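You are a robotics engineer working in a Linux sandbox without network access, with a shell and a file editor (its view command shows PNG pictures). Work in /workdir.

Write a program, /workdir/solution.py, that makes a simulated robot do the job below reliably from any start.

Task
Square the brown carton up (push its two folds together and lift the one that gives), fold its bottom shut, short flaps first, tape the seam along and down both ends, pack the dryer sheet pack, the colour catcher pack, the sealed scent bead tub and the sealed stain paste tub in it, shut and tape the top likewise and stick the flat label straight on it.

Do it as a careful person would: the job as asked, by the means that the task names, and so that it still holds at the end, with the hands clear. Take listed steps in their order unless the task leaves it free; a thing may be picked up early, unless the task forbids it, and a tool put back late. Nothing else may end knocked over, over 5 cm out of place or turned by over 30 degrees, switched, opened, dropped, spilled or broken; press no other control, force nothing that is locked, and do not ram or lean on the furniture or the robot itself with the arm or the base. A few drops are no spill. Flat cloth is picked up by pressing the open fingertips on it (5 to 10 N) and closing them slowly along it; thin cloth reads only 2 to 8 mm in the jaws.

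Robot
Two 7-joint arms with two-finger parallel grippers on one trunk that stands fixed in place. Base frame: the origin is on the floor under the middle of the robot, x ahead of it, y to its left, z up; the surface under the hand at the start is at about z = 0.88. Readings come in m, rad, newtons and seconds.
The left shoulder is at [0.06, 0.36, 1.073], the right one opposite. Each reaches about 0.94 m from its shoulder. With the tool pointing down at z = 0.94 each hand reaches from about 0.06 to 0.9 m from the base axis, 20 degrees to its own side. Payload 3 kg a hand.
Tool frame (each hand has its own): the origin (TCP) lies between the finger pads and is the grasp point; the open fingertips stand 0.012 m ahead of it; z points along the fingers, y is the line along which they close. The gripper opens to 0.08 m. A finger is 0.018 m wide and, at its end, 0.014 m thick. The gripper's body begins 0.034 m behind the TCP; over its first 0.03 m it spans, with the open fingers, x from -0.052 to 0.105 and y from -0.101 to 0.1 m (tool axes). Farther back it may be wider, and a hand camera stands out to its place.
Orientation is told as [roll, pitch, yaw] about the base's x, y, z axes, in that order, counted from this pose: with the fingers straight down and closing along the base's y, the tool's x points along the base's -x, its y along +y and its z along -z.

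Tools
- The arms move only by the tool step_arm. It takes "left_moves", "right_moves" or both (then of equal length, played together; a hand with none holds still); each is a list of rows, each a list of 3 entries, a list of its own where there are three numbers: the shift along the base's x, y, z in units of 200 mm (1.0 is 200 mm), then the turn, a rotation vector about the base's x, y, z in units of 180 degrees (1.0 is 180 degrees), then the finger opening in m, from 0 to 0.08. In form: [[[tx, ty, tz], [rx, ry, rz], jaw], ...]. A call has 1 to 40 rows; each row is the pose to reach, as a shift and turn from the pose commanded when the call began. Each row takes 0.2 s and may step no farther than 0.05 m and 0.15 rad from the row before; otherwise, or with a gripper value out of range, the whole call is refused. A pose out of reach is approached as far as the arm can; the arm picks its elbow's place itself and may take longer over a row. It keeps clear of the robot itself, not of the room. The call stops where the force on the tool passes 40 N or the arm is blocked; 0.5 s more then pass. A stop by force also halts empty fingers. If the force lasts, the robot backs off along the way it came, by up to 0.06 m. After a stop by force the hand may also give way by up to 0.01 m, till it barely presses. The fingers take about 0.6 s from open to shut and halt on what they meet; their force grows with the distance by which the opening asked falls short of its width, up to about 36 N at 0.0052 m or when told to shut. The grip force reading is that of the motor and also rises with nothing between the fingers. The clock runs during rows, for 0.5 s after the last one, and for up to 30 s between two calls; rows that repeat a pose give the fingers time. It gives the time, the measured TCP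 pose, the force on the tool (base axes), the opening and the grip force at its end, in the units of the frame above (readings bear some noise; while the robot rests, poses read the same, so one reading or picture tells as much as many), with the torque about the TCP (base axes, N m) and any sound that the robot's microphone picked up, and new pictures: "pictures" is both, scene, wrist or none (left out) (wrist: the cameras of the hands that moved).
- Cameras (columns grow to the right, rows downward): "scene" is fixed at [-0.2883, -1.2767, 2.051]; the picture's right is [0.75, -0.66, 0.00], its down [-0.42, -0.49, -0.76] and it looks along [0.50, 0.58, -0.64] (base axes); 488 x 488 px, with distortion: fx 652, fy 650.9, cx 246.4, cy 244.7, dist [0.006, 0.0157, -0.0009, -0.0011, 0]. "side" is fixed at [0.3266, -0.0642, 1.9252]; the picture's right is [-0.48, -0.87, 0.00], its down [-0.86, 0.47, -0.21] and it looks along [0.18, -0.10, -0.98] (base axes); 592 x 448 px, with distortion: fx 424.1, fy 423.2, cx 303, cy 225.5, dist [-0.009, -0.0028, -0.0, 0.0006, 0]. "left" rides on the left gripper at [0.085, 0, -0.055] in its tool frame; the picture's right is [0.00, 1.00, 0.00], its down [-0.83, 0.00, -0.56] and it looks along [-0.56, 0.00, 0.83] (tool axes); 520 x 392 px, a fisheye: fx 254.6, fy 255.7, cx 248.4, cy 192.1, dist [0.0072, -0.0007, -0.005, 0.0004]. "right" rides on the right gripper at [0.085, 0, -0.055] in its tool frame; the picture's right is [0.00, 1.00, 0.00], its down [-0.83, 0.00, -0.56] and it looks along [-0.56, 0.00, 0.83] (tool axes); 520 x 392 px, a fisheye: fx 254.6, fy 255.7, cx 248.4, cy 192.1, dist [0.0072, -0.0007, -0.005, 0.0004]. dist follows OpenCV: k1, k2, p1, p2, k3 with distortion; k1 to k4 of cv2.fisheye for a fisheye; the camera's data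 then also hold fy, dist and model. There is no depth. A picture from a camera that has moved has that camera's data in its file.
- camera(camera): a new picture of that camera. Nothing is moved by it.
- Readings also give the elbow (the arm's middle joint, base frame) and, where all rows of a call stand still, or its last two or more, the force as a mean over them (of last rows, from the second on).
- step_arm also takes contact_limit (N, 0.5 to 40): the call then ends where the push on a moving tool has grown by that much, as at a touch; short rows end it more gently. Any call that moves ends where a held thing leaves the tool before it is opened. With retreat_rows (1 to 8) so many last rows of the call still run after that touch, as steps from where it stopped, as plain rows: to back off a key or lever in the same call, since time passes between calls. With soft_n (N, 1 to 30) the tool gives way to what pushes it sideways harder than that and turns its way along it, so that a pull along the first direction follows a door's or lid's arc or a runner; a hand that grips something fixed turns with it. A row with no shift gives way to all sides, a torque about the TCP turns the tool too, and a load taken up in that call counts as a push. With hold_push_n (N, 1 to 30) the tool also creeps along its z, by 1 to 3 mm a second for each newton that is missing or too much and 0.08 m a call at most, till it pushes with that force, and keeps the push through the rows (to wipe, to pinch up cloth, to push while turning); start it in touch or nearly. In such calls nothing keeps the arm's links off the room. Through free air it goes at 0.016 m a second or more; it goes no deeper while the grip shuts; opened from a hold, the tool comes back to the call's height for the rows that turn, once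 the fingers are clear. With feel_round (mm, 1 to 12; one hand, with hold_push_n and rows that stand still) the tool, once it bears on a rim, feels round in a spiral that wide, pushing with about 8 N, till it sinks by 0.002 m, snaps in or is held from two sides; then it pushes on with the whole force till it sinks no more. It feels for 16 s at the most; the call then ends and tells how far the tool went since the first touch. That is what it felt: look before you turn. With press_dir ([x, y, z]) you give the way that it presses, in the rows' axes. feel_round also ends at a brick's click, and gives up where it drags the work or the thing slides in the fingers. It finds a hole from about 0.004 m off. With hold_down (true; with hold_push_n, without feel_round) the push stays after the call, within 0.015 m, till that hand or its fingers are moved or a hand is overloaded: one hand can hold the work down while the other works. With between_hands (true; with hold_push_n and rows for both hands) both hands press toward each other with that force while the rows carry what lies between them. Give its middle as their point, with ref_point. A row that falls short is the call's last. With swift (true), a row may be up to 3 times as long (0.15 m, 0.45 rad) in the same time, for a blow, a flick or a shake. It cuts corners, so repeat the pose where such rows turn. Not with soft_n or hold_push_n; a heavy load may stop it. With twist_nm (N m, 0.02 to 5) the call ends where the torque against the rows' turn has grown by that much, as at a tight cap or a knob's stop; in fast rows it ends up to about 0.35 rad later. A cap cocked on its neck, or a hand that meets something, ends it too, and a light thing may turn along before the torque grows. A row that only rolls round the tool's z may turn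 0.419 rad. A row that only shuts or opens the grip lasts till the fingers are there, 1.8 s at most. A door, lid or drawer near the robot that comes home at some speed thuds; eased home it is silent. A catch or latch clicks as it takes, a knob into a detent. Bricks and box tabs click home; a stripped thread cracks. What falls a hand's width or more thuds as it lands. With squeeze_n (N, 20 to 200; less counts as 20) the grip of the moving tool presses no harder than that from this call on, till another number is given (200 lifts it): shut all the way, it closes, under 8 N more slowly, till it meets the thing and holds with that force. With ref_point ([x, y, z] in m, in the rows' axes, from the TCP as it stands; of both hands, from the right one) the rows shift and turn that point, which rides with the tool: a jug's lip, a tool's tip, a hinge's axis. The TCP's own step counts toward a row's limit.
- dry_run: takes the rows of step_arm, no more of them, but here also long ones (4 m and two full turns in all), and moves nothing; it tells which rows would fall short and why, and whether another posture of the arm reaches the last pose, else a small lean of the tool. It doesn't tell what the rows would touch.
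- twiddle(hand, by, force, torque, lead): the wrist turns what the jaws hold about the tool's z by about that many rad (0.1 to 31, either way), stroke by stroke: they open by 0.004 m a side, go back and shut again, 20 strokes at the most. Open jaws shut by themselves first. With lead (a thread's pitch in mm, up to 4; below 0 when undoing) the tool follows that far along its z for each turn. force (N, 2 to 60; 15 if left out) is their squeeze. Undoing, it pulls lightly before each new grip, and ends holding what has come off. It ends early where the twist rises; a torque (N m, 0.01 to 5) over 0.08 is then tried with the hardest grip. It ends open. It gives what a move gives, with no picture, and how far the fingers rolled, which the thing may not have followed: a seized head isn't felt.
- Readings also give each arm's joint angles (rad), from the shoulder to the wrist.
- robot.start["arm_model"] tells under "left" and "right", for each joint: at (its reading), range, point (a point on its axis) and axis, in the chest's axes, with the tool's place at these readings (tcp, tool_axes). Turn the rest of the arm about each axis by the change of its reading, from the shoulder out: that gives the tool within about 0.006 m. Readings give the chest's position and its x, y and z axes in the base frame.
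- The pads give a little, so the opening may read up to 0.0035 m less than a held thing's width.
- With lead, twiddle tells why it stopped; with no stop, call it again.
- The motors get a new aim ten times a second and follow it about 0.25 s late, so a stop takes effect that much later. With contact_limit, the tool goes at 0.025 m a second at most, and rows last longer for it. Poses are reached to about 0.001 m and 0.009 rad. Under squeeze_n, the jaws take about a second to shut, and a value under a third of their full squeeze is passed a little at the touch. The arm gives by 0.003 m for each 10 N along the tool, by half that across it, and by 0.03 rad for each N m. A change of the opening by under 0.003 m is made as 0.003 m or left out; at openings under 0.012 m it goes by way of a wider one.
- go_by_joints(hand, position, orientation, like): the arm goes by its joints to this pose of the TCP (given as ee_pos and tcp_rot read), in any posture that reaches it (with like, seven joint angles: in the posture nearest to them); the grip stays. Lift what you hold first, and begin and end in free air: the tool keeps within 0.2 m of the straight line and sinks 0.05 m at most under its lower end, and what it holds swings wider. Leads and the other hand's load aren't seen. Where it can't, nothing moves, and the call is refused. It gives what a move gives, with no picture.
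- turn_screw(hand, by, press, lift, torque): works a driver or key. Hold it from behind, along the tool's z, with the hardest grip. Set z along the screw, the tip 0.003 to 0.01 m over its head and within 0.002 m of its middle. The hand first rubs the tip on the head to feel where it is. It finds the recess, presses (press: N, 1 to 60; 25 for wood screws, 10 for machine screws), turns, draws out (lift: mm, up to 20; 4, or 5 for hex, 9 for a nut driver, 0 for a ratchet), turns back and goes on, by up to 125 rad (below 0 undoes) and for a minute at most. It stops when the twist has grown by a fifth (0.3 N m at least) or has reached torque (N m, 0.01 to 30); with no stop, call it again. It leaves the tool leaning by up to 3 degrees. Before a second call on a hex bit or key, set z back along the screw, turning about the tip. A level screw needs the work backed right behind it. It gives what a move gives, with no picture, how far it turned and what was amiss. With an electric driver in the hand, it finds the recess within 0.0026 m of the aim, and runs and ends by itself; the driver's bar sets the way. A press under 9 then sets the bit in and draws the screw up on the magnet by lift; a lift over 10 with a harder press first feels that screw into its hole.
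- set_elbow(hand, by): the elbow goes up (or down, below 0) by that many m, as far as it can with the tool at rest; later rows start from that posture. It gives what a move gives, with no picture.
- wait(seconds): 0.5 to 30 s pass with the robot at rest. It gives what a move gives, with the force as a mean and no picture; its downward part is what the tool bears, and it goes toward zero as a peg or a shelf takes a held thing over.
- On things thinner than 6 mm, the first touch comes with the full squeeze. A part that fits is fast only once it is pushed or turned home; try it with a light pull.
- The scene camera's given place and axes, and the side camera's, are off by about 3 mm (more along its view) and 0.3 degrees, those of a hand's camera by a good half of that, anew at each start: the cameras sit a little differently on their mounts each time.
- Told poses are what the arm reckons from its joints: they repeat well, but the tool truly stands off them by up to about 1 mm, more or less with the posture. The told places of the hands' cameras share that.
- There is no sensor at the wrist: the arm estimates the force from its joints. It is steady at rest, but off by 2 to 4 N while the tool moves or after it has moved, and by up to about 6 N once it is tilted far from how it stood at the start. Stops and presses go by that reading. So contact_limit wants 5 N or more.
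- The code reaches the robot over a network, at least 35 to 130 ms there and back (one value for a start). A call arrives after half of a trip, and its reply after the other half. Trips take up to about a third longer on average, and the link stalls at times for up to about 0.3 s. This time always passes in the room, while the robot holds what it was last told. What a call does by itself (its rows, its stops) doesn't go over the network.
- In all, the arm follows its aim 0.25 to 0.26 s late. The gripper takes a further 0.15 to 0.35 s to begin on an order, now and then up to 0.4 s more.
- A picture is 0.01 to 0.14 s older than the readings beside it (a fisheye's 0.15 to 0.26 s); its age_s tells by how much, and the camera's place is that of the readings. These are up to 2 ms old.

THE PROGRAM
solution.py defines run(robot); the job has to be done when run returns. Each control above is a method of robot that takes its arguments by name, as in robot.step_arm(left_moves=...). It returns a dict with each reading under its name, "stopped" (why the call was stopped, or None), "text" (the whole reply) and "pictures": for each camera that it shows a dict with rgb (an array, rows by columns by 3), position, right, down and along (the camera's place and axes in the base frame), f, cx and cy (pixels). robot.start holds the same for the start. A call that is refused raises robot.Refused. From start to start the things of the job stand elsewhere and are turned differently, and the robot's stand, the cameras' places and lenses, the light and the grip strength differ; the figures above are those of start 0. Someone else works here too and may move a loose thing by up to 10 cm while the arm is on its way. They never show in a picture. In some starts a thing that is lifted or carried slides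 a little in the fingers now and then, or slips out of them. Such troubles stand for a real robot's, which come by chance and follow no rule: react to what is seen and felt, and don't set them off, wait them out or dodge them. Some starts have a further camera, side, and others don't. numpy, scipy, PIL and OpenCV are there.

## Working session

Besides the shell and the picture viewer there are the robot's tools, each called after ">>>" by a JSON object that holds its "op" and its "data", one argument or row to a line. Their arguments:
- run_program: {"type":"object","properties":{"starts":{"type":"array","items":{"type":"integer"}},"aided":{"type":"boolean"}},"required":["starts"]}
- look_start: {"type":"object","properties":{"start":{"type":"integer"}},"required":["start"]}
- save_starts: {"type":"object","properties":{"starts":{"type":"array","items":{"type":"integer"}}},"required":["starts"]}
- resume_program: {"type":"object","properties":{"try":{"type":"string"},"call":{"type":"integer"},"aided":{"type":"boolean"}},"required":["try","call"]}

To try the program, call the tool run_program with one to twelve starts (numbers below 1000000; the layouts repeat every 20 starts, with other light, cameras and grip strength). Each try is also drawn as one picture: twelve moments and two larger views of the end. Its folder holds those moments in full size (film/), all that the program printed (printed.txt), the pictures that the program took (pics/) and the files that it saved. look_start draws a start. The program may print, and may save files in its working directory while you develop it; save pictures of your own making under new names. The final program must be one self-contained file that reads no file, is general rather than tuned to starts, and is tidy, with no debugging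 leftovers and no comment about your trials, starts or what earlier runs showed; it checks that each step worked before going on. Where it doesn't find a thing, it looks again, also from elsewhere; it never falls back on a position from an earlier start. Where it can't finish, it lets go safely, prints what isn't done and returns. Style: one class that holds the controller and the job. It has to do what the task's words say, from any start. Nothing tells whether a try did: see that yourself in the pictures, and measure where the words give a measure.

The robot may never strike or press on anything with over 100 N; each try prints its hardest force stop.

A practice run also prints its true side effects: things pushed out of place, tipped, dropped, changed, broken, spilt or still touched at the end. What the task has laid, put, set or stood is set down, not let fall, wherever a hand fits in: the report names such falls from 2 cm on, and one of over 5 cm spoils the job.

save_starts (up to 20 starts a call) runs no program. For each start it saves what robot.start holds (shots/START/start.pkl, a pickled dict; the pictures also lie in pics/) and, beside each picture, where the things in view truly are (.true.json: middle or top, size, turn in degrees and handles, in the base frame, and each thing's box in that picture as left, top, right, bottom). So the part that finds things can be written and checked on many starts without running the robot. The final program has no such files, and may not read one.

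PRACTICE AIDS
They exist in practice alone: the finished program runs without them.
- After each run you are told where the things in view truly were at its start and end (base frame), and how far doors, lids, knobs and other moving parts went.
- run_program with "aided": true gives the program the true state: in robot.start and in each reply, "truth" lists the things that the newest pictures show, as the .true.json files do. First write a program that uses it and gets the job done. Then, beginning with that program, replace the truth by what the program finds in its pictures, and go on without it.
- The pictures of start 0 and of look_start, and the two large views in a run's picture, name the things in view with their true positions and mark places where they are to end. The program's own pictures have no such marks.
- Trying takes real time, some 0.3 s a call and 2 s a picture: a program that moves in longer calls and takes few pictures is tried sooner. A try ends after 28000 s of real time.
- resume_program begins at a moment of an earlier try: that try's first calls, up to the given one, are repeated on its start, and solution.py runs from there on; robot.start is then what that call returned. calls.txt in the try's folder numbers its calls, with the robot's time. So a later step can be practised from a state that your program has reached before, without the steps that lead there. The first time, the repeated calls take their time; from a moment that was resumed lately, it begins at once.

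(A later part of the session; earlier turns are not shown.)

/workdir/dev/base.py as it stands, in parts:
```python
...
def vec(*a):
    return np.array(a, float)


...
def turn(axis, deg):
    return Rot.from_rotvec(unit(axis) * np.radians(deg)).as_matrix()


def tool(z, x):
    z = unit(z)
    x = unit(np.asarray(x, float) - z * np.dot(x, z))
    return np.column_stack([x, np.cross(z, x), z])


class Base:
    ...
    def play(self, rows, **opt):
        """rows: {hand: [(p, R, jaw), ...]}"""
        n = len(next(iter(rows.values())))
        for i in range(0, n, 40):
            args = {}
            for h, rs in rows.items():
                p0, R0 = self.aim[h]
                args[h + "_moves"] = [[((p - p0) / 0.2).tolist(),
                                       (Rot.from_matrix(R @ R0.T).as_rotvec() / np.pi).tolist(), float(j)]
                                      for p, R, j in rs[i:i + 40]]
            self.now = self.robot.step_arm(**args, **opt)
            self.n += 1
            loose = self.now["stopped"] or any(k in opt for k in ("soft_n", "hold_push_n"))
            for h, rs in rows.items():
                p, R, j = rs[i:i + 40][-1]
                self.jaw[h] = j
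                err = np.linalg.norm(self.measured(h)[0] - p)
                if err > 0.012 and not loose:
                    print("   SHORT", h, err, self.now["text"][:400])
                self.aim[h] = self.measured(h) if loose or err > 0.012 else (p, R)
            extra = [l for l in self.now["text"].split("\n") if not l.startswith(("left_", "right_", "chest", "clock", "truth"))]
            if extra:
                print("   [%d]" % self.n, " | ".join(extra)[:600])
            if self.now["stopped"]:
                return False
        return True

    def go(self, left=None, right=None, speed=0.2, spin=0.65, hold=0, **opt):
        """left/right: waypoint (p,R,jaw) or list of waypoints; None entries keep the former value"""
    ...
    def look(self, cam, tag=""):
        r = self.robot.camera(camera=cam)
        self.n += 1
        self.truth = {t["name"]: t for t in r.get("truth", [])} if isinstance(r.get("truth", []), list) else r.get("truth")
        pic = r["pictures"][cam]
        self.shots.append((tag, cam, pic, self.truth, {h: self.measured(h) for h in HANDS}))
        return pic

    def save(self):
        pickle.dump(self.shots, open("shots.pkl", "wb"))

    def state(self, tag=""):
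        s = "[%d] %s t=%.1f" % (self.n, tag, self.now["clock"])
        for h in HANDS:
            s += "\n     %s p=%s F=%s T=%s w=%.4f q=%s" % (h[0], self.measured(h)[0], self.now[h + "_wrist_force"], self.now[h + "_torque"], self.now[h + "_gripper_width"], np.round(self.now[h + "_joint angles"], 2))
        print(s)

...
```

```bash
cd /workdir; ls runs/002_start0 runs/002_start0/pics; head -c 3000 runs/002_start0/printed.txt | cut -c1-400; grep -n "tape gun" runs/002_start0/printed.txt | cut -c1-400; head -5 runs/002_start0/calls.txt
cat > mont.py <<'E'
import sys,pickle,cv2,numpy as np,glob
run=sys.argv[1]
d=sorted(glob.glob(f'runs/{run}*'))[-1]
S=pickle.load(open(d+'/shots.pkl','rb'))
idx=eval(sys.argv[2]) if len(sys.argv)>2 and sys.argv[2]!='all' else range(len(S))
cols=int(sys.argv[3]) if len(sys.argv)>3 else 3
W=int(sys.argv[4]) if len(sys.argv)>4 else 520
ims=[]
for i in idx:
    if i>=len(S): break
    tag,cam,pic=S[i][:3]
    im=pic['rgb'][:,:,::-1]
    s=min(W/im.shape[1],W*0.77/im.shape[0])
    im=cv2.resize(im,None,fx=s,fy=s,interpolation=cv2.INTER_CUBIC if s>1 else cv2.INTER_AREA)
    c=np.zeros((int(W*0.77)+1,W+1,3),np.uint8); c[:im.shape[0],:im.shape[1]]=im
    cv2.putText(c,f'{i} {tag} {cam}',(3,14),0,0.5,(0,255,255),1)
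    ims.append(c)
while len(ims)%cols: ims.append(np.zeros_like(ims[0]))
cv2.imwrite('v/m.png',np.vstack([np.hstack(ims[i:i+cols]) for i in range(0,len(ims),cols)]))
E
python3 mont.py 002 "[0,1,2]" 2 900; cp v/m.png v/m1.png;  python3 mont.py 002 "[3,4,5,6,7,8]" 2 900; cp v/m.png v/m2.png;  python3 mont.py 002 "[9,10,12,13]" 2 700
```

```text
runs/002_start0:
calls.txt
film
film.png
pics
printed.txt
shots.pkl
solution.py

runs/002_start0/pics:
000_left.json
000_left.png
000_right.json
000_right.png
000_scene.json
000_scene.png
000_side.json
000_side.png
002_right.json
002_right.png
004_right.json
004_right.png
007_right.json
007_right.png
009_right.json
009_right.png
012_right.json
012_right.png
014_right.json
014_right.png
015_scene.json
015_scene.png
017_right.json
017_right.png
020_right.json
020_right.png
023_right.json
023_right.png
025_right.json
025_right.png
026_scene.json
026_scene.png
028_right.json
028_right.png
030_right.json
030_right.png
['Refused', 'start']
[{'name': 'brown carton', 'centre': [0.586, -0.267, 0.882], 'size': [0.21, 0.091, 0.004], 'yaw': -86.0, 'tilt': 0, 'foot_top_z': [0.88, 0.884]}, {'name': 'dryer sheet pack', 'centre': [0.57, 0.075, 0.917], 'size': [0.075, 0.036, 0.05], 'yaw': -90.0, 'tilt': 0, 'foot_top_z': [0.892, 0.942]}, {'name': 'brown carton inside', 'top': [0.547, -0.27, 0.976], 'size': [0.198, 0.173], 'yaw': -86.0}, {'name'
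   [1] left joints allow a turn about the tool's z of: [4.014, -2.618] | right joints allow a turn about the tool's z of: [1.92, -3.665]
[1]  t=2.0
     l p=[0.4996 0.1993 1.1506] F=[-0.7, -0.8, -0.3] T=[0.1, -0.05, -0.
19:{'name': 'red tape gun', 'centre': [0.596, -0.659, 0.921], 'size': [0.307, 0.125, 0.058], 'yaw': -4.0, 'tilt': 0, 'foot_top_z': [0.892, 0.95], 'handles': [[0.502, -0.67, 0.921]]}
1 2.0 s step_arm
2 2.1 s camera
3 3.5 s step_arm
4 3.6 s camera
5 5.2 s step_arm
```

View /workdir/v/m1.png

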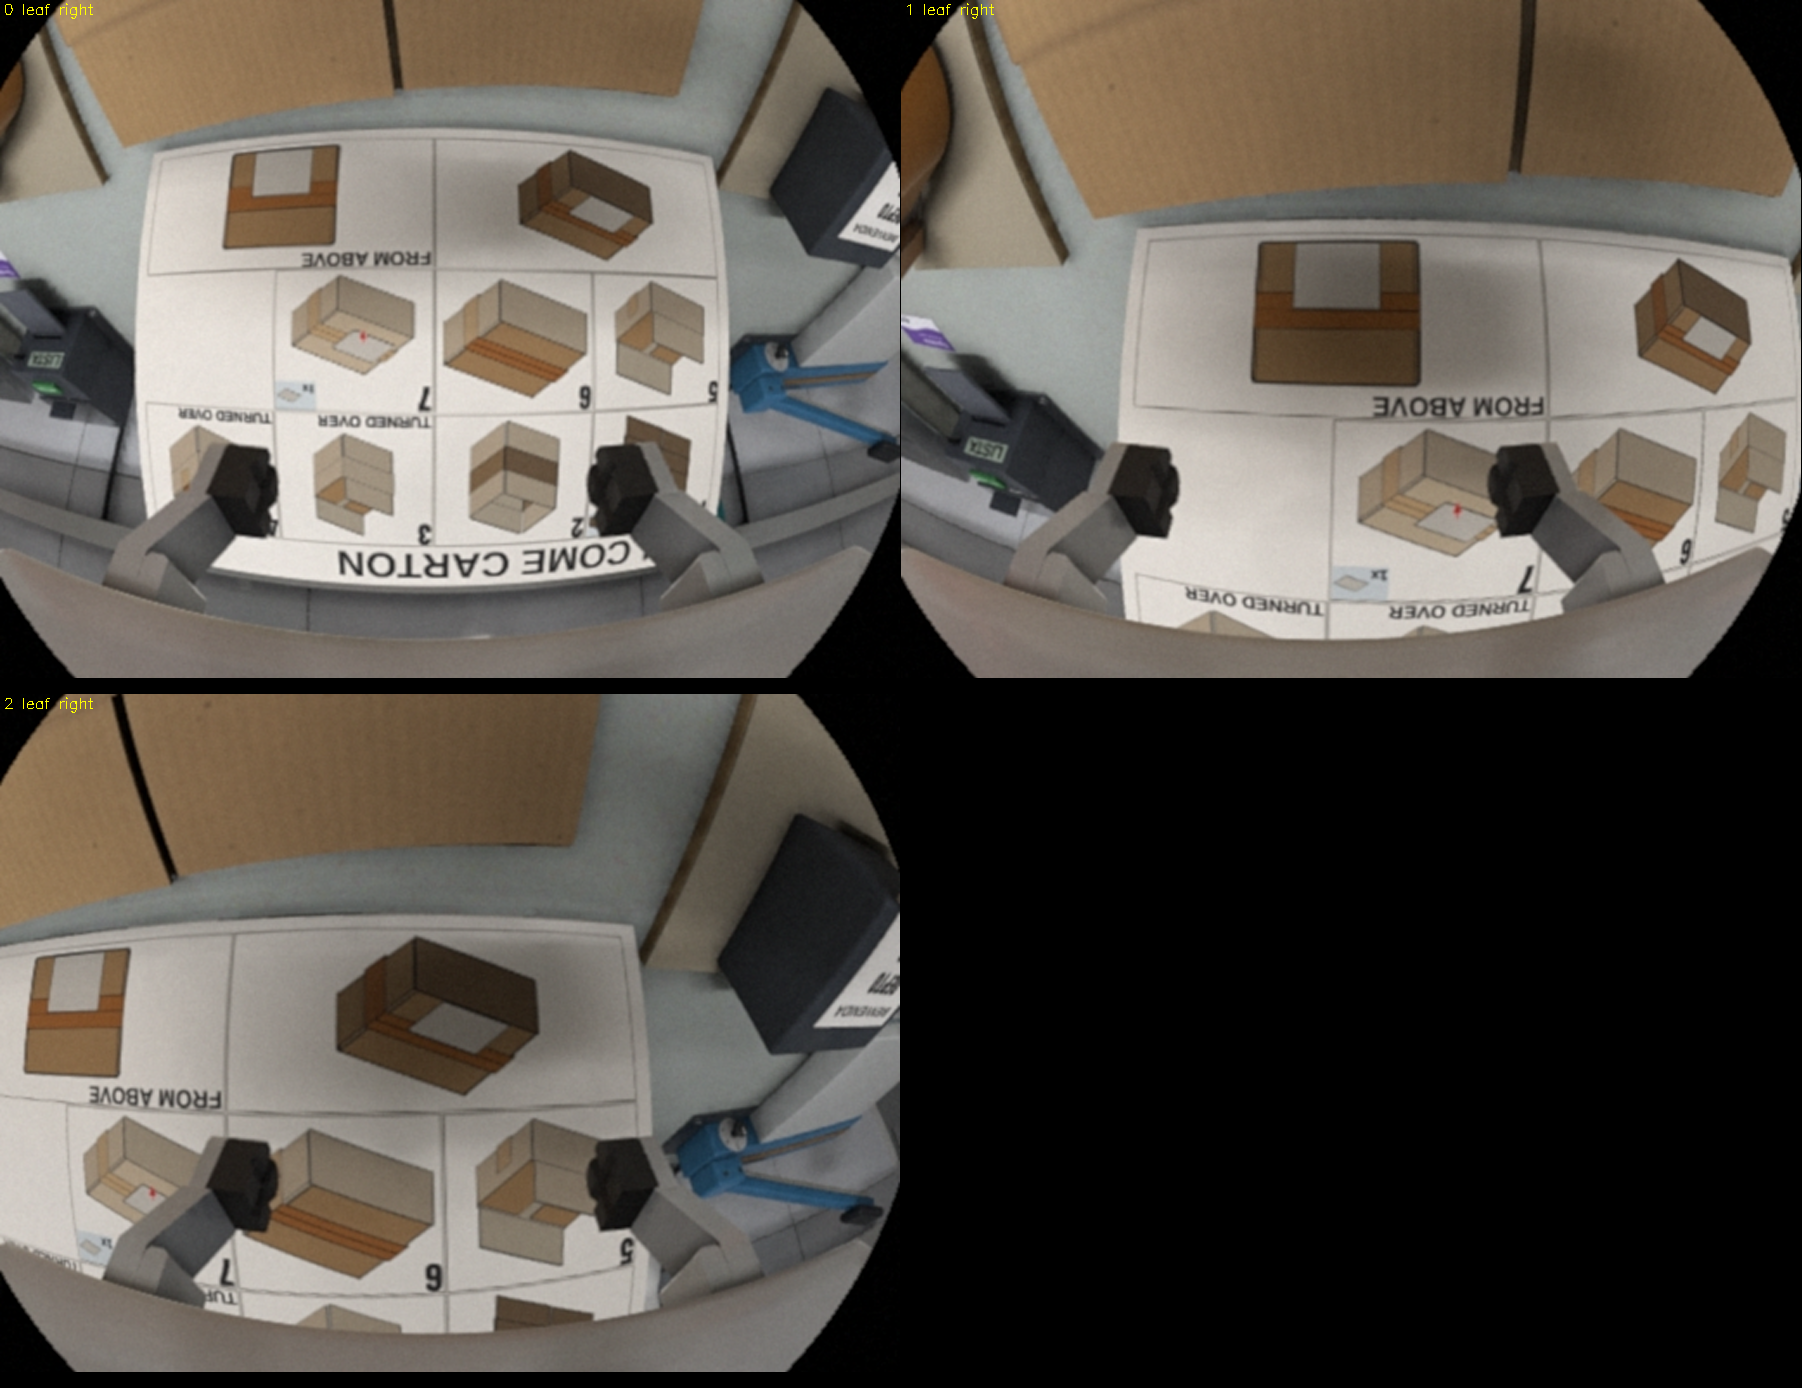

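View /workdir/v/m2.png

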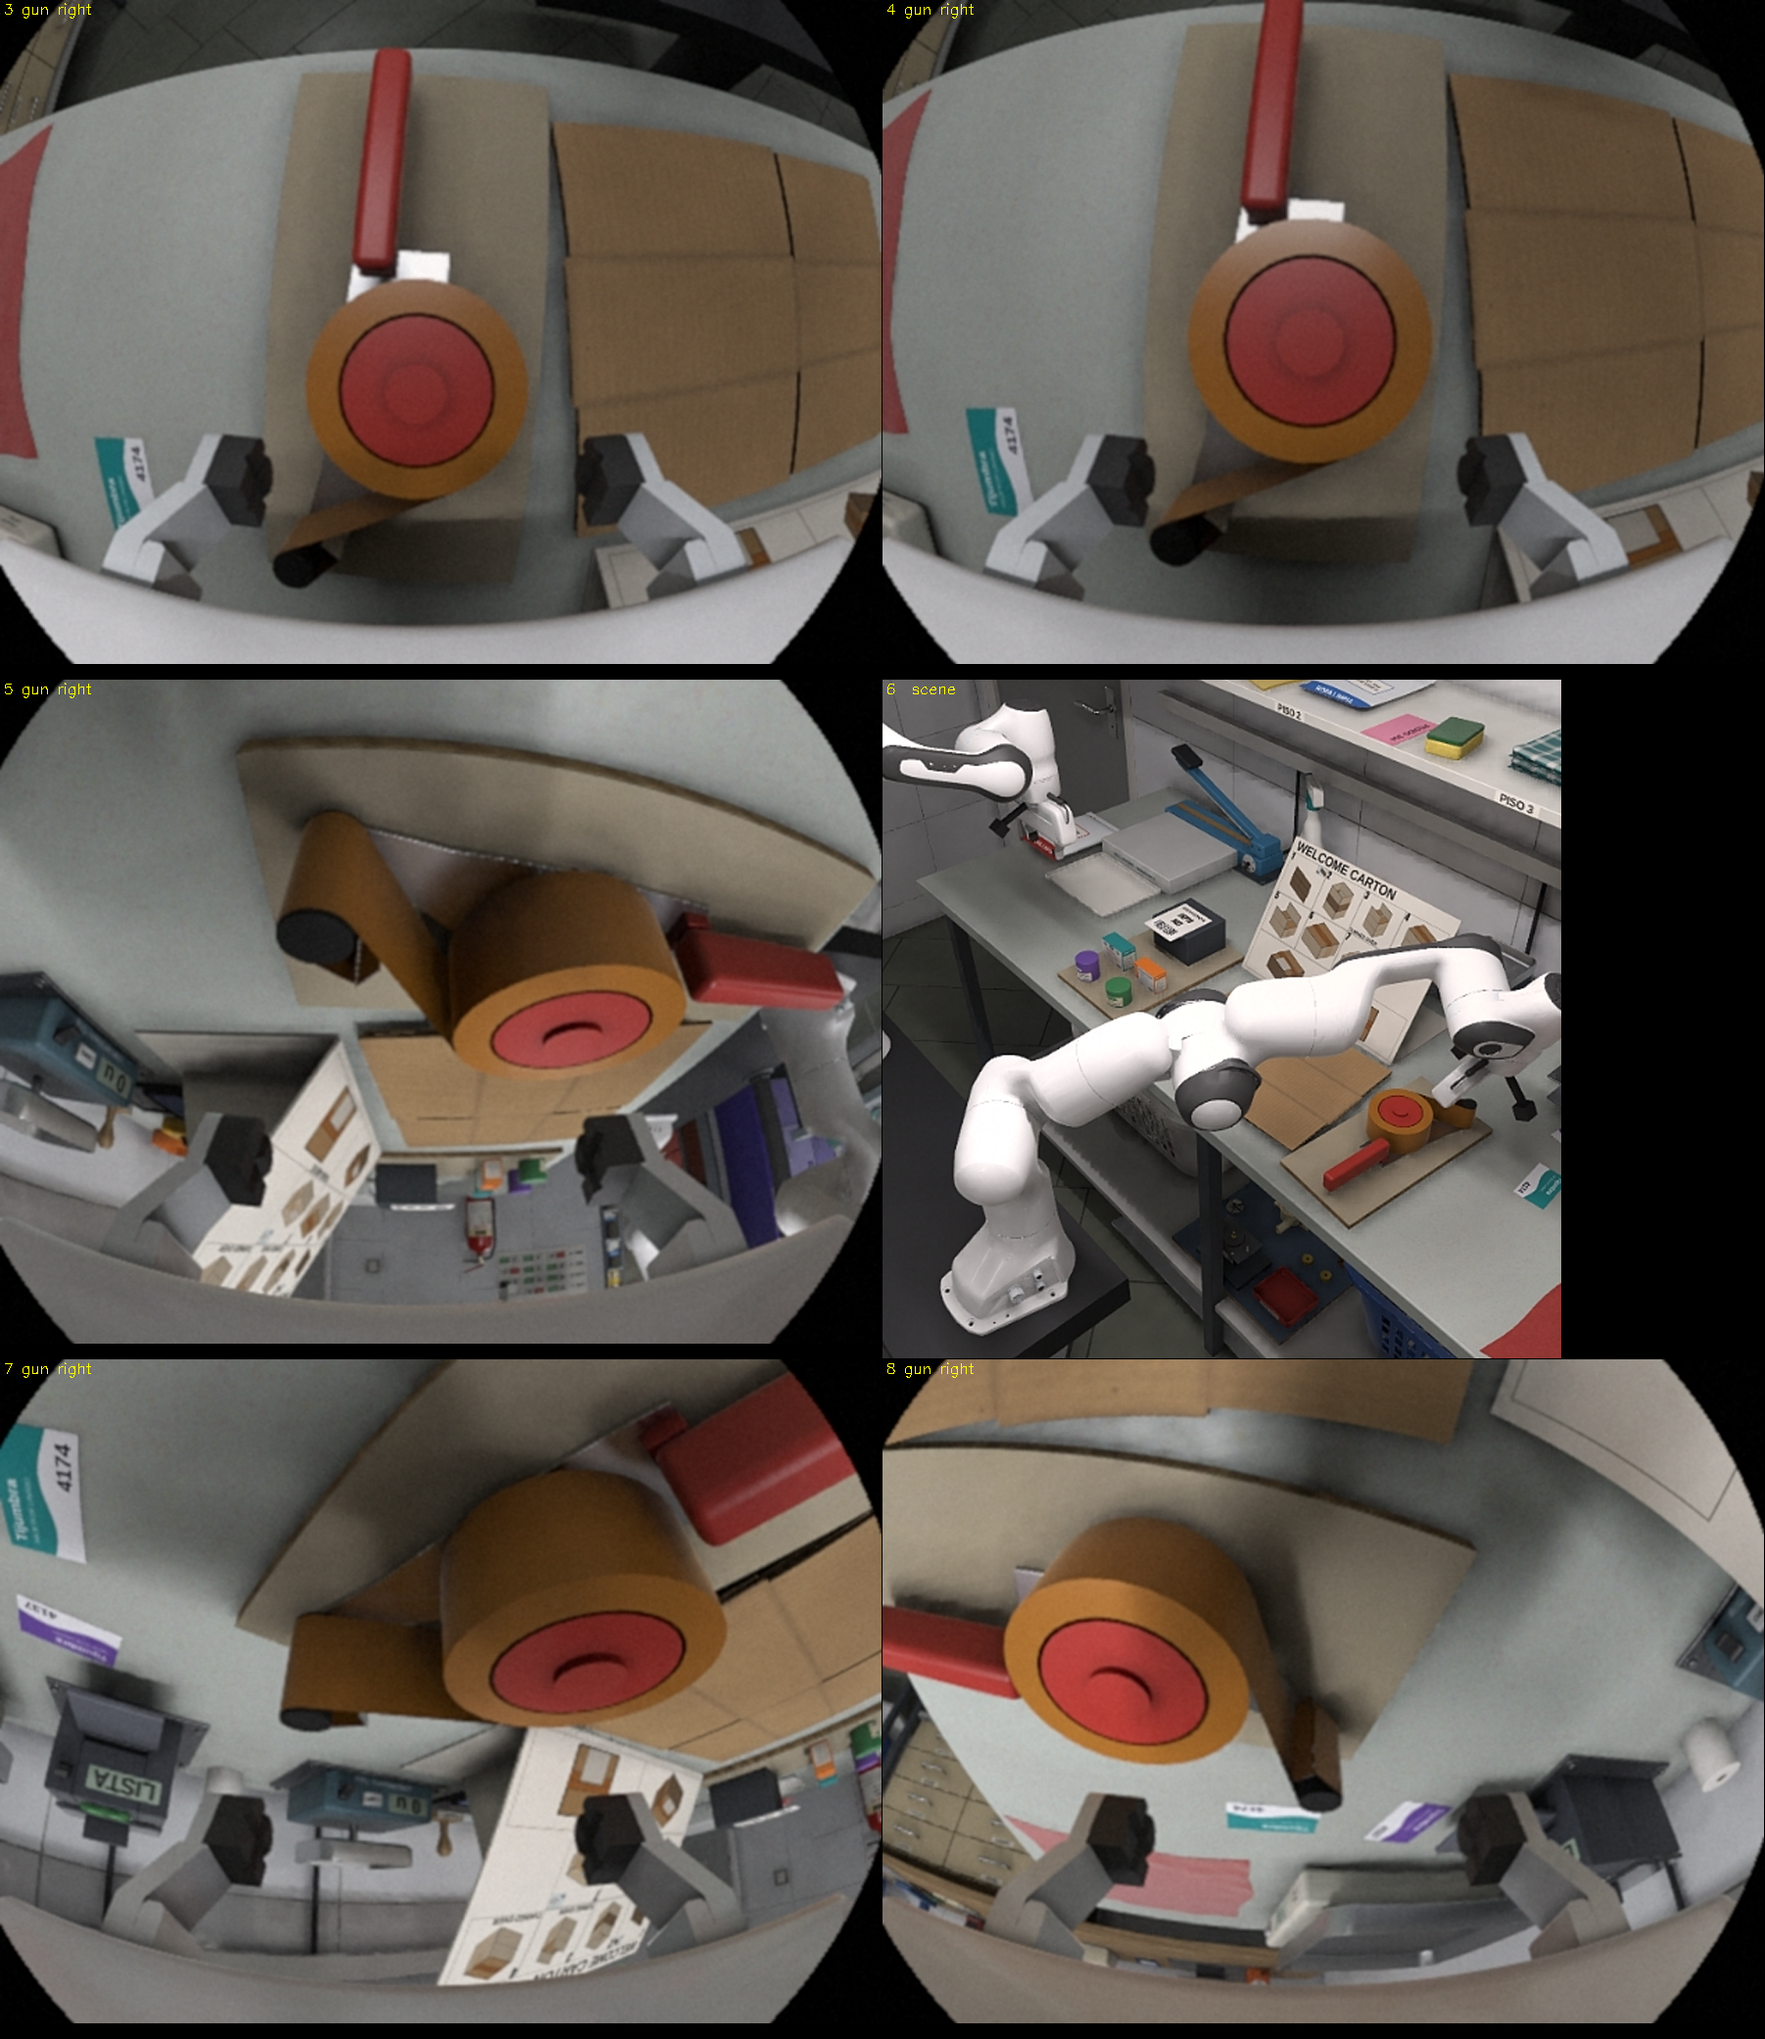

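View /workdir/v/m.png

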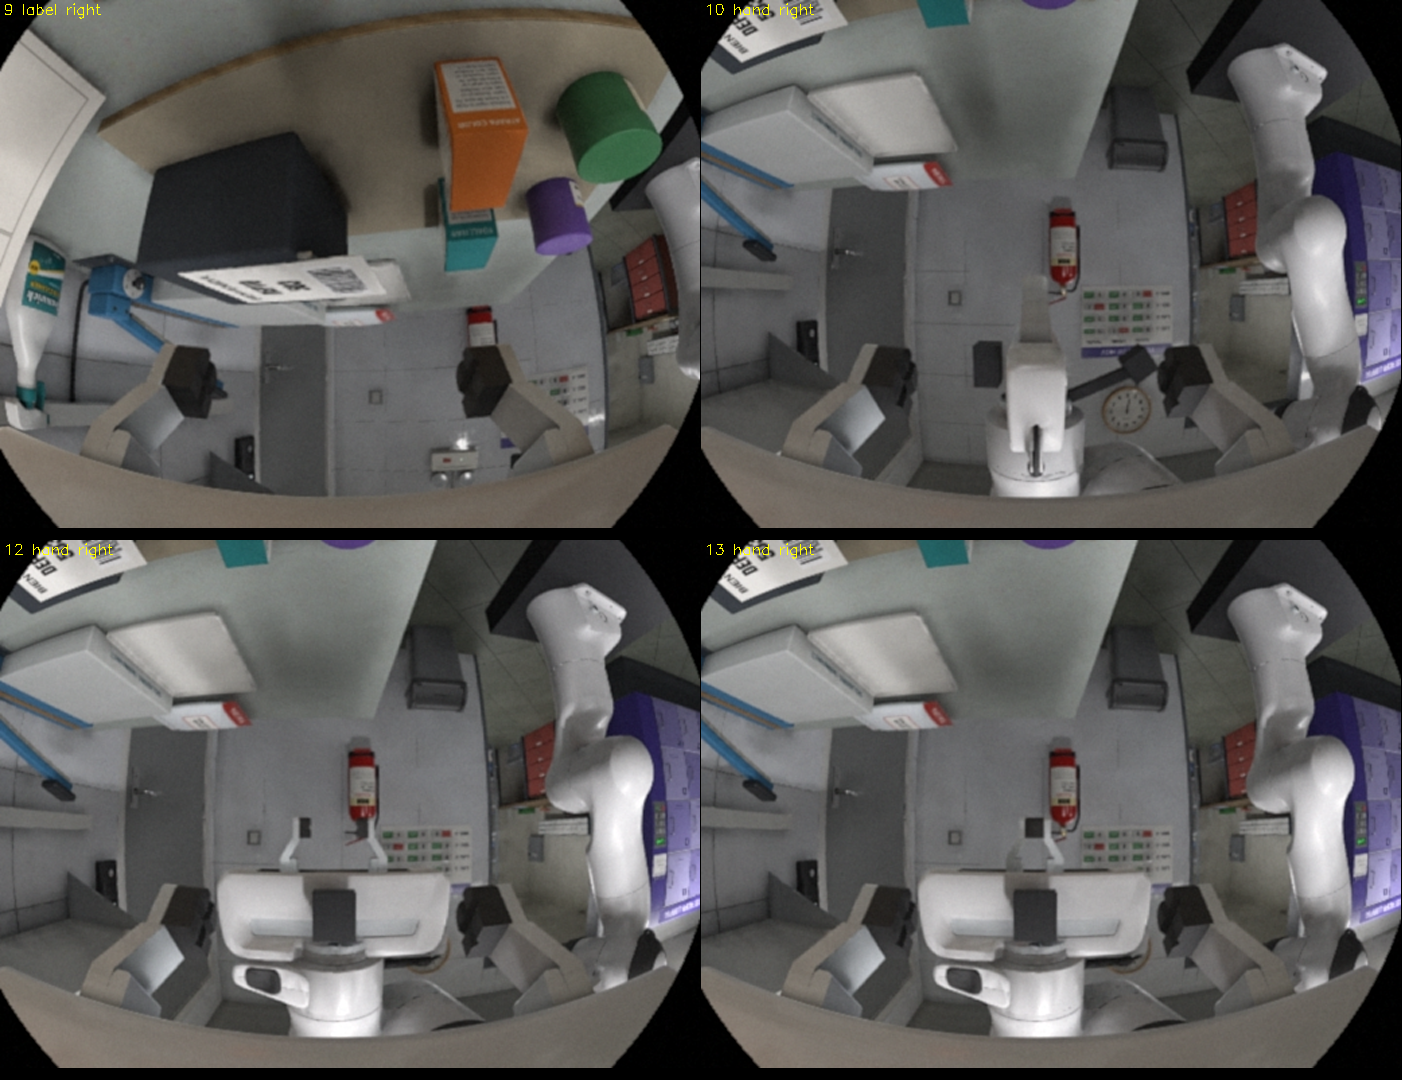

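```bash
cd /workdir; python3 - <<'E'
import re
s=open('dev/base.py').read()
s=s.replace('("left_", "right_", "chest", "clock", "truth")','("left_", "right_", "chest", "clock", "truth", "left joints", "right joints")')
s+='''
    def angles(self, tag="", cams=("scene",)):
        T = {}
        for cam in cams:
            self.look(cam, tag)
            T.update(self.truth)
        self.truth = T
        b = T.get("brown carton", {})
        print("[%d] %s" % (self.n, tag), b.get("centre"), b.get("yaw"), b.get("tilt"),
              {"".join(w[0] if w != "bottom" else "B" for w in k.split()[2:]): t["now"] for k, t in T.items() if "now" in t},
              "F", self.now["left_wrist_force"], self.now["right_wrist_force"])
'''
open('dev/base.py','w').write(s)
E
cat > dev/e2.py <<'E'

def run(robot):
    c = Base(robot)
    T = {t["name"]: t for t in robot.start["truth"]}
    b = T["brown carton"]
    u = turn(Z, b["yaw"]) @ X      # towards the right fold
    w = np.cross(Z, u)             # towards the top flaps
    O = vec(*b["centre"][:2], 0.88) - 0.105 * u
    P = O + 0.21 * u
    try:
        RL = turn(w, -12) @ tool(-Z, -u)
        RR = turn(w, 12) @ tool(-Z, u)
        print(RL[:, 2], RR[:, 2])
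        c.go(left=(O - 0.025 * u + 0.12 * Z, RL, 0.04), right=(P + 0.21 * u + 0.12 * Z, RR, 0.04))
        c.angles("over", ("left", "right"))
        RL = turn(w, -3) @ tool(-Z, -u)
        RR = turn(w, 3) @ tool(-Z, u)
        c.go(left=(O - 0.02 * u + 0.04 * Z, RL), right=(P + 0.203 * u + 0.04 * Z, RR))
        c.go(left=(O - 0.02 * u + 0.0145 * Z,), right=(P + 0.203 * u + 0.0145 * Z,), contact_limit=8)
        c.state("down"); c.angles("down", ("left", "right", "scene"))
        c.go(left=(O - 0.010 * u + 0.0145 * Z,), right=(P + 0.185 * u + 0.0145 * Z,), contact_limit=6, speed=0.01)
        c.state("touch")
        r = np.dot(c.aim["right"][0] - P, u) - 0.185
        print(r)
        for a0, a1 in ((2, 15), (15, 30), (30, 45), (45, 60)):
            c.go(right=[(P + (0.185 * np.cos(np.radians(a)) + r - 0.001) * u + (0.185 * np.sin(np.radians(a)) + 0.008 - 0.012*min(1,a/30)) * Z,) for a in np.arange(a0 + 1, a1 + 0.1, 2)])
            c.angles("arc%d" % a1)
        p = c.aim["right"][0]
        c.go(right=(p + 0.03 * u,))
        c.angles("rel")
        c.go(right=(p + 0.06 * u,))
        c.angles("rel")
        c.go(right=(p + 0.12 * u,))
        c.angles("rel")
    finally:
        c.save()
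E
cat dev/base.py dev/e2.py > solution.py
```

```text
(no output)
```

>>> {"op": "run_program", "data": {
  "starts": [2],
  "aided": true
}}

```text
start 2: the program ran to its end; ended at 19 s after 23 calls; force stops 0; side effects: none; picture: runs/003_start2/film.png
truly, at the start (base frame, m): brown carton middle [0.535, -0.235, 0.882], turned -90.0 degrees; dryer sheet pack middle [0.52, 0.075, 0.917], turned -90.0 degrees; brown carton inside top [0.495, -0.235, 0.976], turned -90.0 degrees; colour catcher pack middle [0.52, -0.035, 0.915], turned -90.0 degrees; sealed scent bead tub middle [0.44, 0.075, 0.916], turned -90.0 degrees; sealed stain paste tub middle [0.44, -0.035, 0.912], turned -90.0 degrees; flat label middle [0.64, 0.02, 0.967], turned -90.0 degrees; brown carton back wall middle [0.535, -0.42, 0.892], turned to 178.0 degrees (shut 90.0, open 0.0); brown carton right wall middle [0.535, -0.433, 0.885], turned to 2.0 degrees (shut 90.0, open 0.0); brown carton back top flap middle [0.628, -0.42, 0.892], turned to 0.0 degrees (shut 90.0, open 0.0); brown carton right top flap middle [0.624, -0.433, 0.885], turned to -0.0 degrees (shut 90.0, open 0.0); brown carton back bottom flap middle [0.442, -0.42, 0.892], turned to 0.0 degrees (shut 90.0, open 0.0); brown carton right bottom flap middle [0.446, -0.433, 0.885], turned to -0.0 degrees (shut 90.0, open 0.0); label feeder middle [0.666, 0.02, 0.929], turned -90.0 degrees; red tape gun middle [0.549, -0.65, 0.921], turned 0.0 degrees; supplies work board middle [0.565, 0.02, 0.886], turned -90.0 degrees
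truly, at the end (base frame, m): brown carton middle [0.535, -0.235, 0.882], turned -90.0 degrees; dryer sheet pack middle [0.52, 0.075, 0.917], turned -90.0 degrees; brown carton inside top [0.495, -0.235, 0.976], turned -90.0 degrees; colour catcher pack middle [0.52, -0.035, 0.915], turned -90.0 degrees; sealed scent bead tub middle [0.44, 0.075, 0.916], turned -90.0 degrees; sealed stain paste tub middle [0.44, -0.035, 0.912], turned -90.0 degrees; flat label middle [0.64, 0.02, 0.967], turned -90.0 degrees; brown carton left wall middle [0.535, -0.222, 0.889], turned to 2.0 degrees (shut 90.0, open 0.0); supplies work board middle [0.565, 0.02, 0.886], turned -90.0 degrees; brown carton left top flap middle [0.624, -0.222, 0.889], turned to 0.0 degrees (shut 90.0, open 0.0); brown carton left bottom flap middle [0.446, -0.222, 0.889], turned to 0.0 degrees (shut 90.0, open 0.0); red tape gun middle [0.549, -0.65, 0.921], turned 0.0 degrees; brown carton front top flap middle [0.628, -0.235, 0.882], turned to 0.0 degrees (shut 90.0, open 0.0); brown carton front bottom flap middle [0.442, -0.235, 0.882], turned to 0.0 degrees (shut 90.0, open 0.0); tape gun work board middle [0.555, -0.65, 0.886], turned -90.0 degrees; label feeder middle [0.666, 0.02, 0.929], turned -90.0 degrees
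truly, parts that move: brown carton back wall turns from 90 (shut) to 0 (open) degrees: 178 at the start, 178 to 178 on the way, 178 at the end; brown carton right wall turns from 90 (shut) to 0 (open) degrees: 2 at the start, 2 to 2 on the way, 2 at the end; brown carton back top flap turns from 90 (shut) to 0 (open) degrees: 0 at the start, 0 to 0 on the way, 0 at the end; brown carton right top flap turns from 90 (shut) to 0 (open) degrees: -0 at the start, -0 to -0 on the way, -0 at the end; brown carton back bottom flap turns from 90 (shut) to 0 (open) degrees: 0 at the start, 0 to 0 on the way, 0 at the end; brown carton right bottom flap turns from 90 (shut) to 0 (open) degrees: -0 at the start, -0 to -0 on the way, -0 at the end; brown carton left wall turns from 90 (shut) to 0 (open) degrees: 2 at the start, 2 to 2 on the way, 2 at the end; brown carton left bottom flap turns from 90 (shut) to 0 (open) degrees: 0 at the start, 0 to 0 on the way, 0 at the end
[ 0.     -0.2079 -0.9781] [-0.      0.2079 -0.9781]
[3] over [0.535, -0.235, 0.882] -90.0 0 {'lw': 2.0, 'rw': 2.0, 'bw': 178.0, 'ltf': 0.0, 'lBf': 0.0, 'rtf': -0.0} F [1.8, 2.9, 3.3] [0.5, 0.1, -0.7]
   [5] stopped in row 1 (right hand): the force on the tool changed by as much as was asked; the commanded pose now lies on the row's line, as far along as the tool got
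[5] down t=6.1
     l p=[ 0.5351 -0.1096  0.9016] F=[3.0, 1.4, 1.6] T=[-0.05, 0.29, 0.15] w=0.0400 q=[ 0.59  0.55  0.2   1.77 -0.09  0.8  -0.75]
     r p=[ 0.5347 -0.5431  0.902 ] F=[1.0, -0.3, -0.4] T=[0.04, 0.01, 0.09] w=0.0400 q=[-0.12  0.16 -0.26  2.35  0.15  0.65 -2.06]
[8] down [0.535, -0.235, 0.882] -90.0 0 {'rw': 2.0, 'lw': 2.0, 'bw': 178.0, 'rBf': -0.0, 'rtf': -0.0, 'ltf': 0.0, 'lBf': 0.0} F [3.0, 1.4, 1.6] [1.0, -0.3, -0.4]
   [9] stopped in row 4 (right hand): the force on the tool changed by as much as was asked; the commanded pose now lies on the row's line, as far along as the tool got
[9] touch t=7.7
     l p=[ 0.5351 -0.1122  0.9005] F=[1.9, -0.2, 3.3] T=[0.03, 0.22, 0.1] w=0.0400 q=[ 0.6   0.55  0.2   1.76 -0.09  0.8  -0.74]
     r p=[ 0.5351 -0.5396  0.9015] F=[0.7, 1.6, 2.2] T=[-0.41, 0.17, 0.01] w=0.0400 q=[-0.11  0.16 -0.26  2.36  0.14  0.64 -2.05]
0.014600000000000002
[11] arc15 [0.535, -0.235, 0.882] -90.0 0 {'rw': 2.0, 'lw': 2.0, 'bw': 178.0, 'rBf': -0.0, 'rtf': -0.0, 'ltf': 0.0} F [2.1, 0.2, 3.5] [0.9, -0.6, -1.6]
[13] arc30 [0.535, -0.235, 0.882] -90.0 0 {'lw': 2.0, 'rw': 2.0, 'bw': 178.0, 'ltf': 0.0, 'lBf': 0.0, 'rBf': -0.0, 'rtf': -0.0} F [2.0, 0.2, 3.6] [1.7, 0.3, -1.6]
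[15] arc45 [0.535, -0.235, 0.882] -90.0 0 {'lw': 2.0, 'bw': 178.0, 'rw': 2.0, 'ltf': 0.0, 'lBf': 0.0, 'ftf': 0.0, 'fBf': 0.0, 'rBf': -0.0} F [1.9, -0.4, 2.9] [1.1, -0.6, -1.0]
[17] arc60 [0.535, -0.235, 0.882] -90.0 0 {'lw': 2.0, 'ltf': 0.0, 'lBf': 0.0, 'bw': 178.0, 'rw': 2.0, 'ftf': 0.0, 'fBf': 0.0, 'bBf': 0.0} F [1.8, -0.3, 2.9] [0.6, -0.1, -1.6]
[19] rel [0.535, -0.235, 0.882] -90.0 0 {'lw': 2.0, 'ltf': 0.0, 'lBf': 0.0, 'bw': 178.0, 'ftf': 0.0, 'fBf': 0.0, 'rw': 2.0, 'bBf': 0.0} F [2.9, 0.0, 2.3] [1.4, 1.6, -1.1]
[21] rel [0.535, -0.235, 0.882] -90.0 0 {'lw': 2.0, 'ltf': 0.0, 'lBf': 0.0, 'ftf': 0.0, 'fBf': 0.0, 'bw': 178.0, 'rw': 2.0} F [0.8, 0.8, 1.8] [1.4, 0.8, -1.4]
[23] rel [0.535, -0.235, 0.882] -90.0 0 {'lw': 2.0, 'ltf': 0.0, 'lBf': 0.0, 'ftf': 0.0, 'fBf': 0.0} F [2.4, 0.7, 1.9] [0.7, 0.7, -0.5]
```

```bash
cd /workdir; sed -i 's/, contact_limit=8)/)/; s/right=(P + 0.185 \* u + 0.0145 \* Z,), contact_limit=6, speed=0.01/right=(P + 0.185 * u + 0.0145 * Z,), contact_limit=8, speed=0.01/' dev/e2.py; cat dev/base.py dev/e2.py > solution.py
```

```text
(no output)
```

>>> {"op": "run_program", "data": {
  "starts": [11],
  "aided": true
}}

```text
start 11: the program ran to its end; ended at 21 s after 23 calls; force stops 1, the hardest at 69 N; side effects: none; picture: runs/004_start11/film.png
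truly, at the start (base frame, m): brown carton middle [0.553, -0.233, 0.882], turned -89.0 degrees; dryer sheet pack middle [0.52, 0.075, 0.917], turned -90.0 degrees; brown carton inside top [0.513, -0.234, 0.976], turned -89.0 degrees; colour catcher pack middle [0.52, -0.035, 0.915], turned -90.0 degrees; sealed scent bead tub middle [0.44, 0.075, 0.916], turned -90.0 degrees; sealed stain paste tub middle [0.44, -0.035, 0.912], turned -90.0 degrees; flat label middle [0.64, 0.02, 0.967], turned -90.0 degrees; label feeder middle [0.666, 0.02, 0.929], turned -90.0 degrees; supplies work board middle [0.565, 0.02, 0.886], turned -90.0 degrees; brown carton back bottom flap middle [0.464, -0.42, 0.892], turned to 0.0 degrees (shut 90.0, open 0.0); brown carton back wall middle [0.557, -0.418, 0.892], turned to 178.0 degrees (shut 90.0, open 0.0); brown carton right bottom flap middle [0.469, -0.433, 0.885], turned to -0.0 degrees (shut 90.0, open 0.0); brown carton right wall middle [0.557, -0.431, 0.885], turned to 2.0 degrees (shut 90.0, open 0.0); brown carton back top flap middle [0.65, -0.416, 0.892], turned to 0.0 degrees (shut 90.0, open 0.0); brown carton right top flap middle [0.646, -0.429, 0.885], turned to -0.0 degrees (shut 90.0, open 0.0); brown carton front bottom flap middle [0.46, -0.235, 0.882], turned to 0.0 degrees (shut 90.0, open 0.0)
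truly, at the end (base frame, m): brown carton middle [0.555, -0.23, 0.882], turned -89.0 degrees; dryer sheet pack middle [0.52, 0.075, 0.917], turned -90.0 degrees; brown carton inside top [0.515, -0.231, 0.976], turned -89.0 degrees; colour catcher pack middle [0.52, -0.035, 0.915], turned -90.0 degrees; sealed scent bead tub middle [0.44, 0.075, 0.916], turned -90.0 degrees; sealed stain paste tub middle [0.44, -0.035, 0.912], turned -90.0 degrees; flat label middle [0.64, 0.02, 0.967], turned -90.0 degrees; brown carton left wall middle [0.554, -0.218, 0.889], turned to 2.0 degrees (shut 90.0, open 0.0); brown carton left bottom flap middle [0.466, -0.219, 0.889], turned to 0.0 degrees (shut 90.0, open 0.0); brown carton left top flap middle [0.643, -0.216, 0.889], turned to 0.0 degrees (shut 90.0, open 0.0); supplies work board middle [0.565, 0.02, 0.886], turned -90.0 degrees; brown carton front bottom flap middle [0.462, -0.232, 0.882], turned to 0.0 degrees (shut 90.0, open 0.0); brown carton front top flap middle [0.647, -0.229, 0.882], turned to -0.0 degrees (shut 90.0, open 0.0); red tape gun middle [0.549, -0.68, 0.921], turned 4.0 degrees; label feeder middle [0.666, 0.02, 0.929], turned -90.0 degrees; tape gun work board middle [0.556, -0.68, 0.886], turned -86.0 degrees
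truly, parts that move: brown carton back bottom flap turns from 90 (shut) to 0 (open) degrees: 0 at the start, 0 to 0.1 on the way, 0.1 at the end; brown carton back wall turns from 90 (shut) to 0 (open) degrees: 178 at the start, 178 to 178 on the way, 178 at the end; brown carton right bottom flap turns from 90 (shut) to 0 (open) degrees: -0 at the start, -0 to -0 on the way, -0 at the end; brown carton right wall turns from 90 (shut) to 0 (open) degrees: 2 at the start, 2 to 2 on the way, 2 at the end; brown carton back top flap turns from 90 (shut) to 0 (open) degrees: 0 at the start, 0 to 0 on the way, 0 at the end; brown carton right top flap turns from 90 (shut) to 0 (open) degrees: -0 at the start, -0.1 to -0 on the way, -0.1 at the end; brown carton front bottom flap turns from 90 (shut) to 0 (open) degrees: 0 at the start, 0 to 0 on the way, 0 at the end; brown carton left wall turns from 90 (shut) to 0 (open) degrees: 2 at the start, 2 to 2 on the way, 2 at the end
 after the stop); the commanded pose is now the measured one
[5] down t=5.8
     l p=[ 0.5497 -0.1082  0.9005] F=[0.2, 0.2, -0.7] T=[-0.02, -0.06, -0.03] w=0.0400 q=[ 0.56  0.58  0.22  1.72 -0.11  0.82 -0.73]
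     r p=[ 0.5589 -0.5411  0.9015] F=[-1.1, -1.8, -0.4] T=[0.23, -0.14, -0.06] w=0.0400 q=[-0.    0.22 -0.35  2.27  0.2   0.68 -2.09]
[8] down [0.553, -0.233, 0.882] -89.0 0 {'rw': 2.0, 'lw': 2.0, 'bw': 178.0, 'rBf': -0.0, 'rtf': -0.0, 'lBf': 0.0} F [0.2, 0.2, -0.7] [-1.1, -1.8, -0.4]
   [9] stops so far: 1, the hardest at 69 N | stopped in row 10 (left hand): the force on the tool changed by as much as was asked; the commanded pose now lies on the row's line, as far along as the tool got
[9] touch t=8.8
     l p=[ 0.5514 -0.1147  0.8956] F=[-0.2, -0.1, 1.3] T=[-0.05, 0.01, 0.08] w=0.0400 q=[ 0.57  0.6   0.22  1.69 -0.11  0.83 -0.73]
     r p=[ 0.5584 -0.5282  0.898 ] F=[-0.1, -0.8, 3.2] T=[-0.19, -0.03, -0.16] w=0.0400 q=[ 0.01  0.22 -0.34  2.29  0.18  0.66 -2.05]
0.005249282604928018
   [10] stops so far: 1, the hardest at 69 N
[11] arc15 [0.555, -0.23, 0.882] -89.0 0 {'rw': 2.0, 'lw': 2.0, 'bw': 178.0, 'rBf': -0.0, 'lBf': 0.0, 'ltf': 0.0, 'rtf': -0.1, 'bBf': 0.1} F [-0.5, 0.2, 1.2] [-1.2, -2.7, -1.8]
   [12] stops so far: 1, the hardest at 69 N
[13] arc30 [0.555, -0.23, 0.882] -89.0 0 {'lw': 2.0, 'rw': 2.0, 'bw': 178.0, 'lBf': 0.0, 'ltf': 0.0, 'rBf': -0.0, 'rtf': -0.1, 'bBf': 0.1} F [-0.2, 0.0, 1.5] [0.7, -1.2, -1.7]
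   [14] stops so far: 1, the hardest at 69 N
[15] arc45 [0.555, -0.23, 0.882] -89.0 0 {'lw': 2.0, 'bw': 178.0, 'rw': 2.0, 'lBf': 0.0, 'ltf': 0.0, 'fBf': 0.0, 'ftf': -0.0, 'rBf': -0.0} F [0.0, -0.1, 1.5] [-0.5, -3.1, -0.2]
   [16] stops so far: 1, the hardest at 69 N
[17] arc60 [0.555, -0.23, 0.882] -89.0 0 {'lw': 2.0, 'lBf': 0.0, 'ltf': 0.0, 'bw': 178.0, 'fBf': 0.0, 'ftf': -0.0, 'rw': 2.0, 'bBf': 0.1} F [0.1, 0.0, 1.6] [-0.7, -2.8, -0.4]
   [18] stops so far: 1, the hardest at 69 N
[19] rel [0.555, -0.23, 0.882] -89.0 0 {'lw': 2.0, 'lBf': 0.0, 'ltf': 0.0, 'fBf': 0.0, 'ftf': -0.0, 'bw': 178.0, 'rw': 2.0, 'bBf': 0.1} F [-0.2, -0.2, 1.0] [-0.1, -1.2, -0.9]
   [20] stops so far: 1, the hardest at 69 N
[21] rel [0.555, -0.23, 0.882] -89.0 0 {'lw': 2.0, 'lBf': 0.0, 'ltf': 0.0, 'fBf': 0.0, 'ftf': -0.0, 'bw': 178.0, 'rw': 2.0} F [-0.6, -0.5, 0.9] [-0.6, -1.4, -1.0]
   [22] stops so far: 1, the hardest at 69 N
[23] rel [0.555, -0.23, 0.882] -89.0 0 {'lw': 2.0, 'lBf': 0.0, 'ltf': 0.0, 'fBf': 0.0, 'ftf': -0.0} F [-0.3, 0.1, 0.9] [0.4, -0.4, 0.5]
```

```bash
cd /workdir; head -4 runs/004*/printed.txt | cut -c1-500; python3 mont.py 004 "[2,3,4,5]" 2 600
```

```text
[ 0.0036 -0.2079 -0.9781] [-0.0036  0.2079 -0.9781]
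[3] over [0.553, -0.233, 0.882] -89.0 0 {'lw': 2.0, 'rw': 2.0, 'bw': 178.0, 'ltf': 0.0, 'lBf': 0.0} F [-0.4, -1.2, 0.8] [-0.3, -0.4, -0.6]
   [5] stops so far: 1, the hardest at 69 N | stopped in row 1 (right hand): the force on the tool passed its limit at 69 N (the readings are from after the stop); the commanded pose is now the measured one
[5] down t=5.8
```

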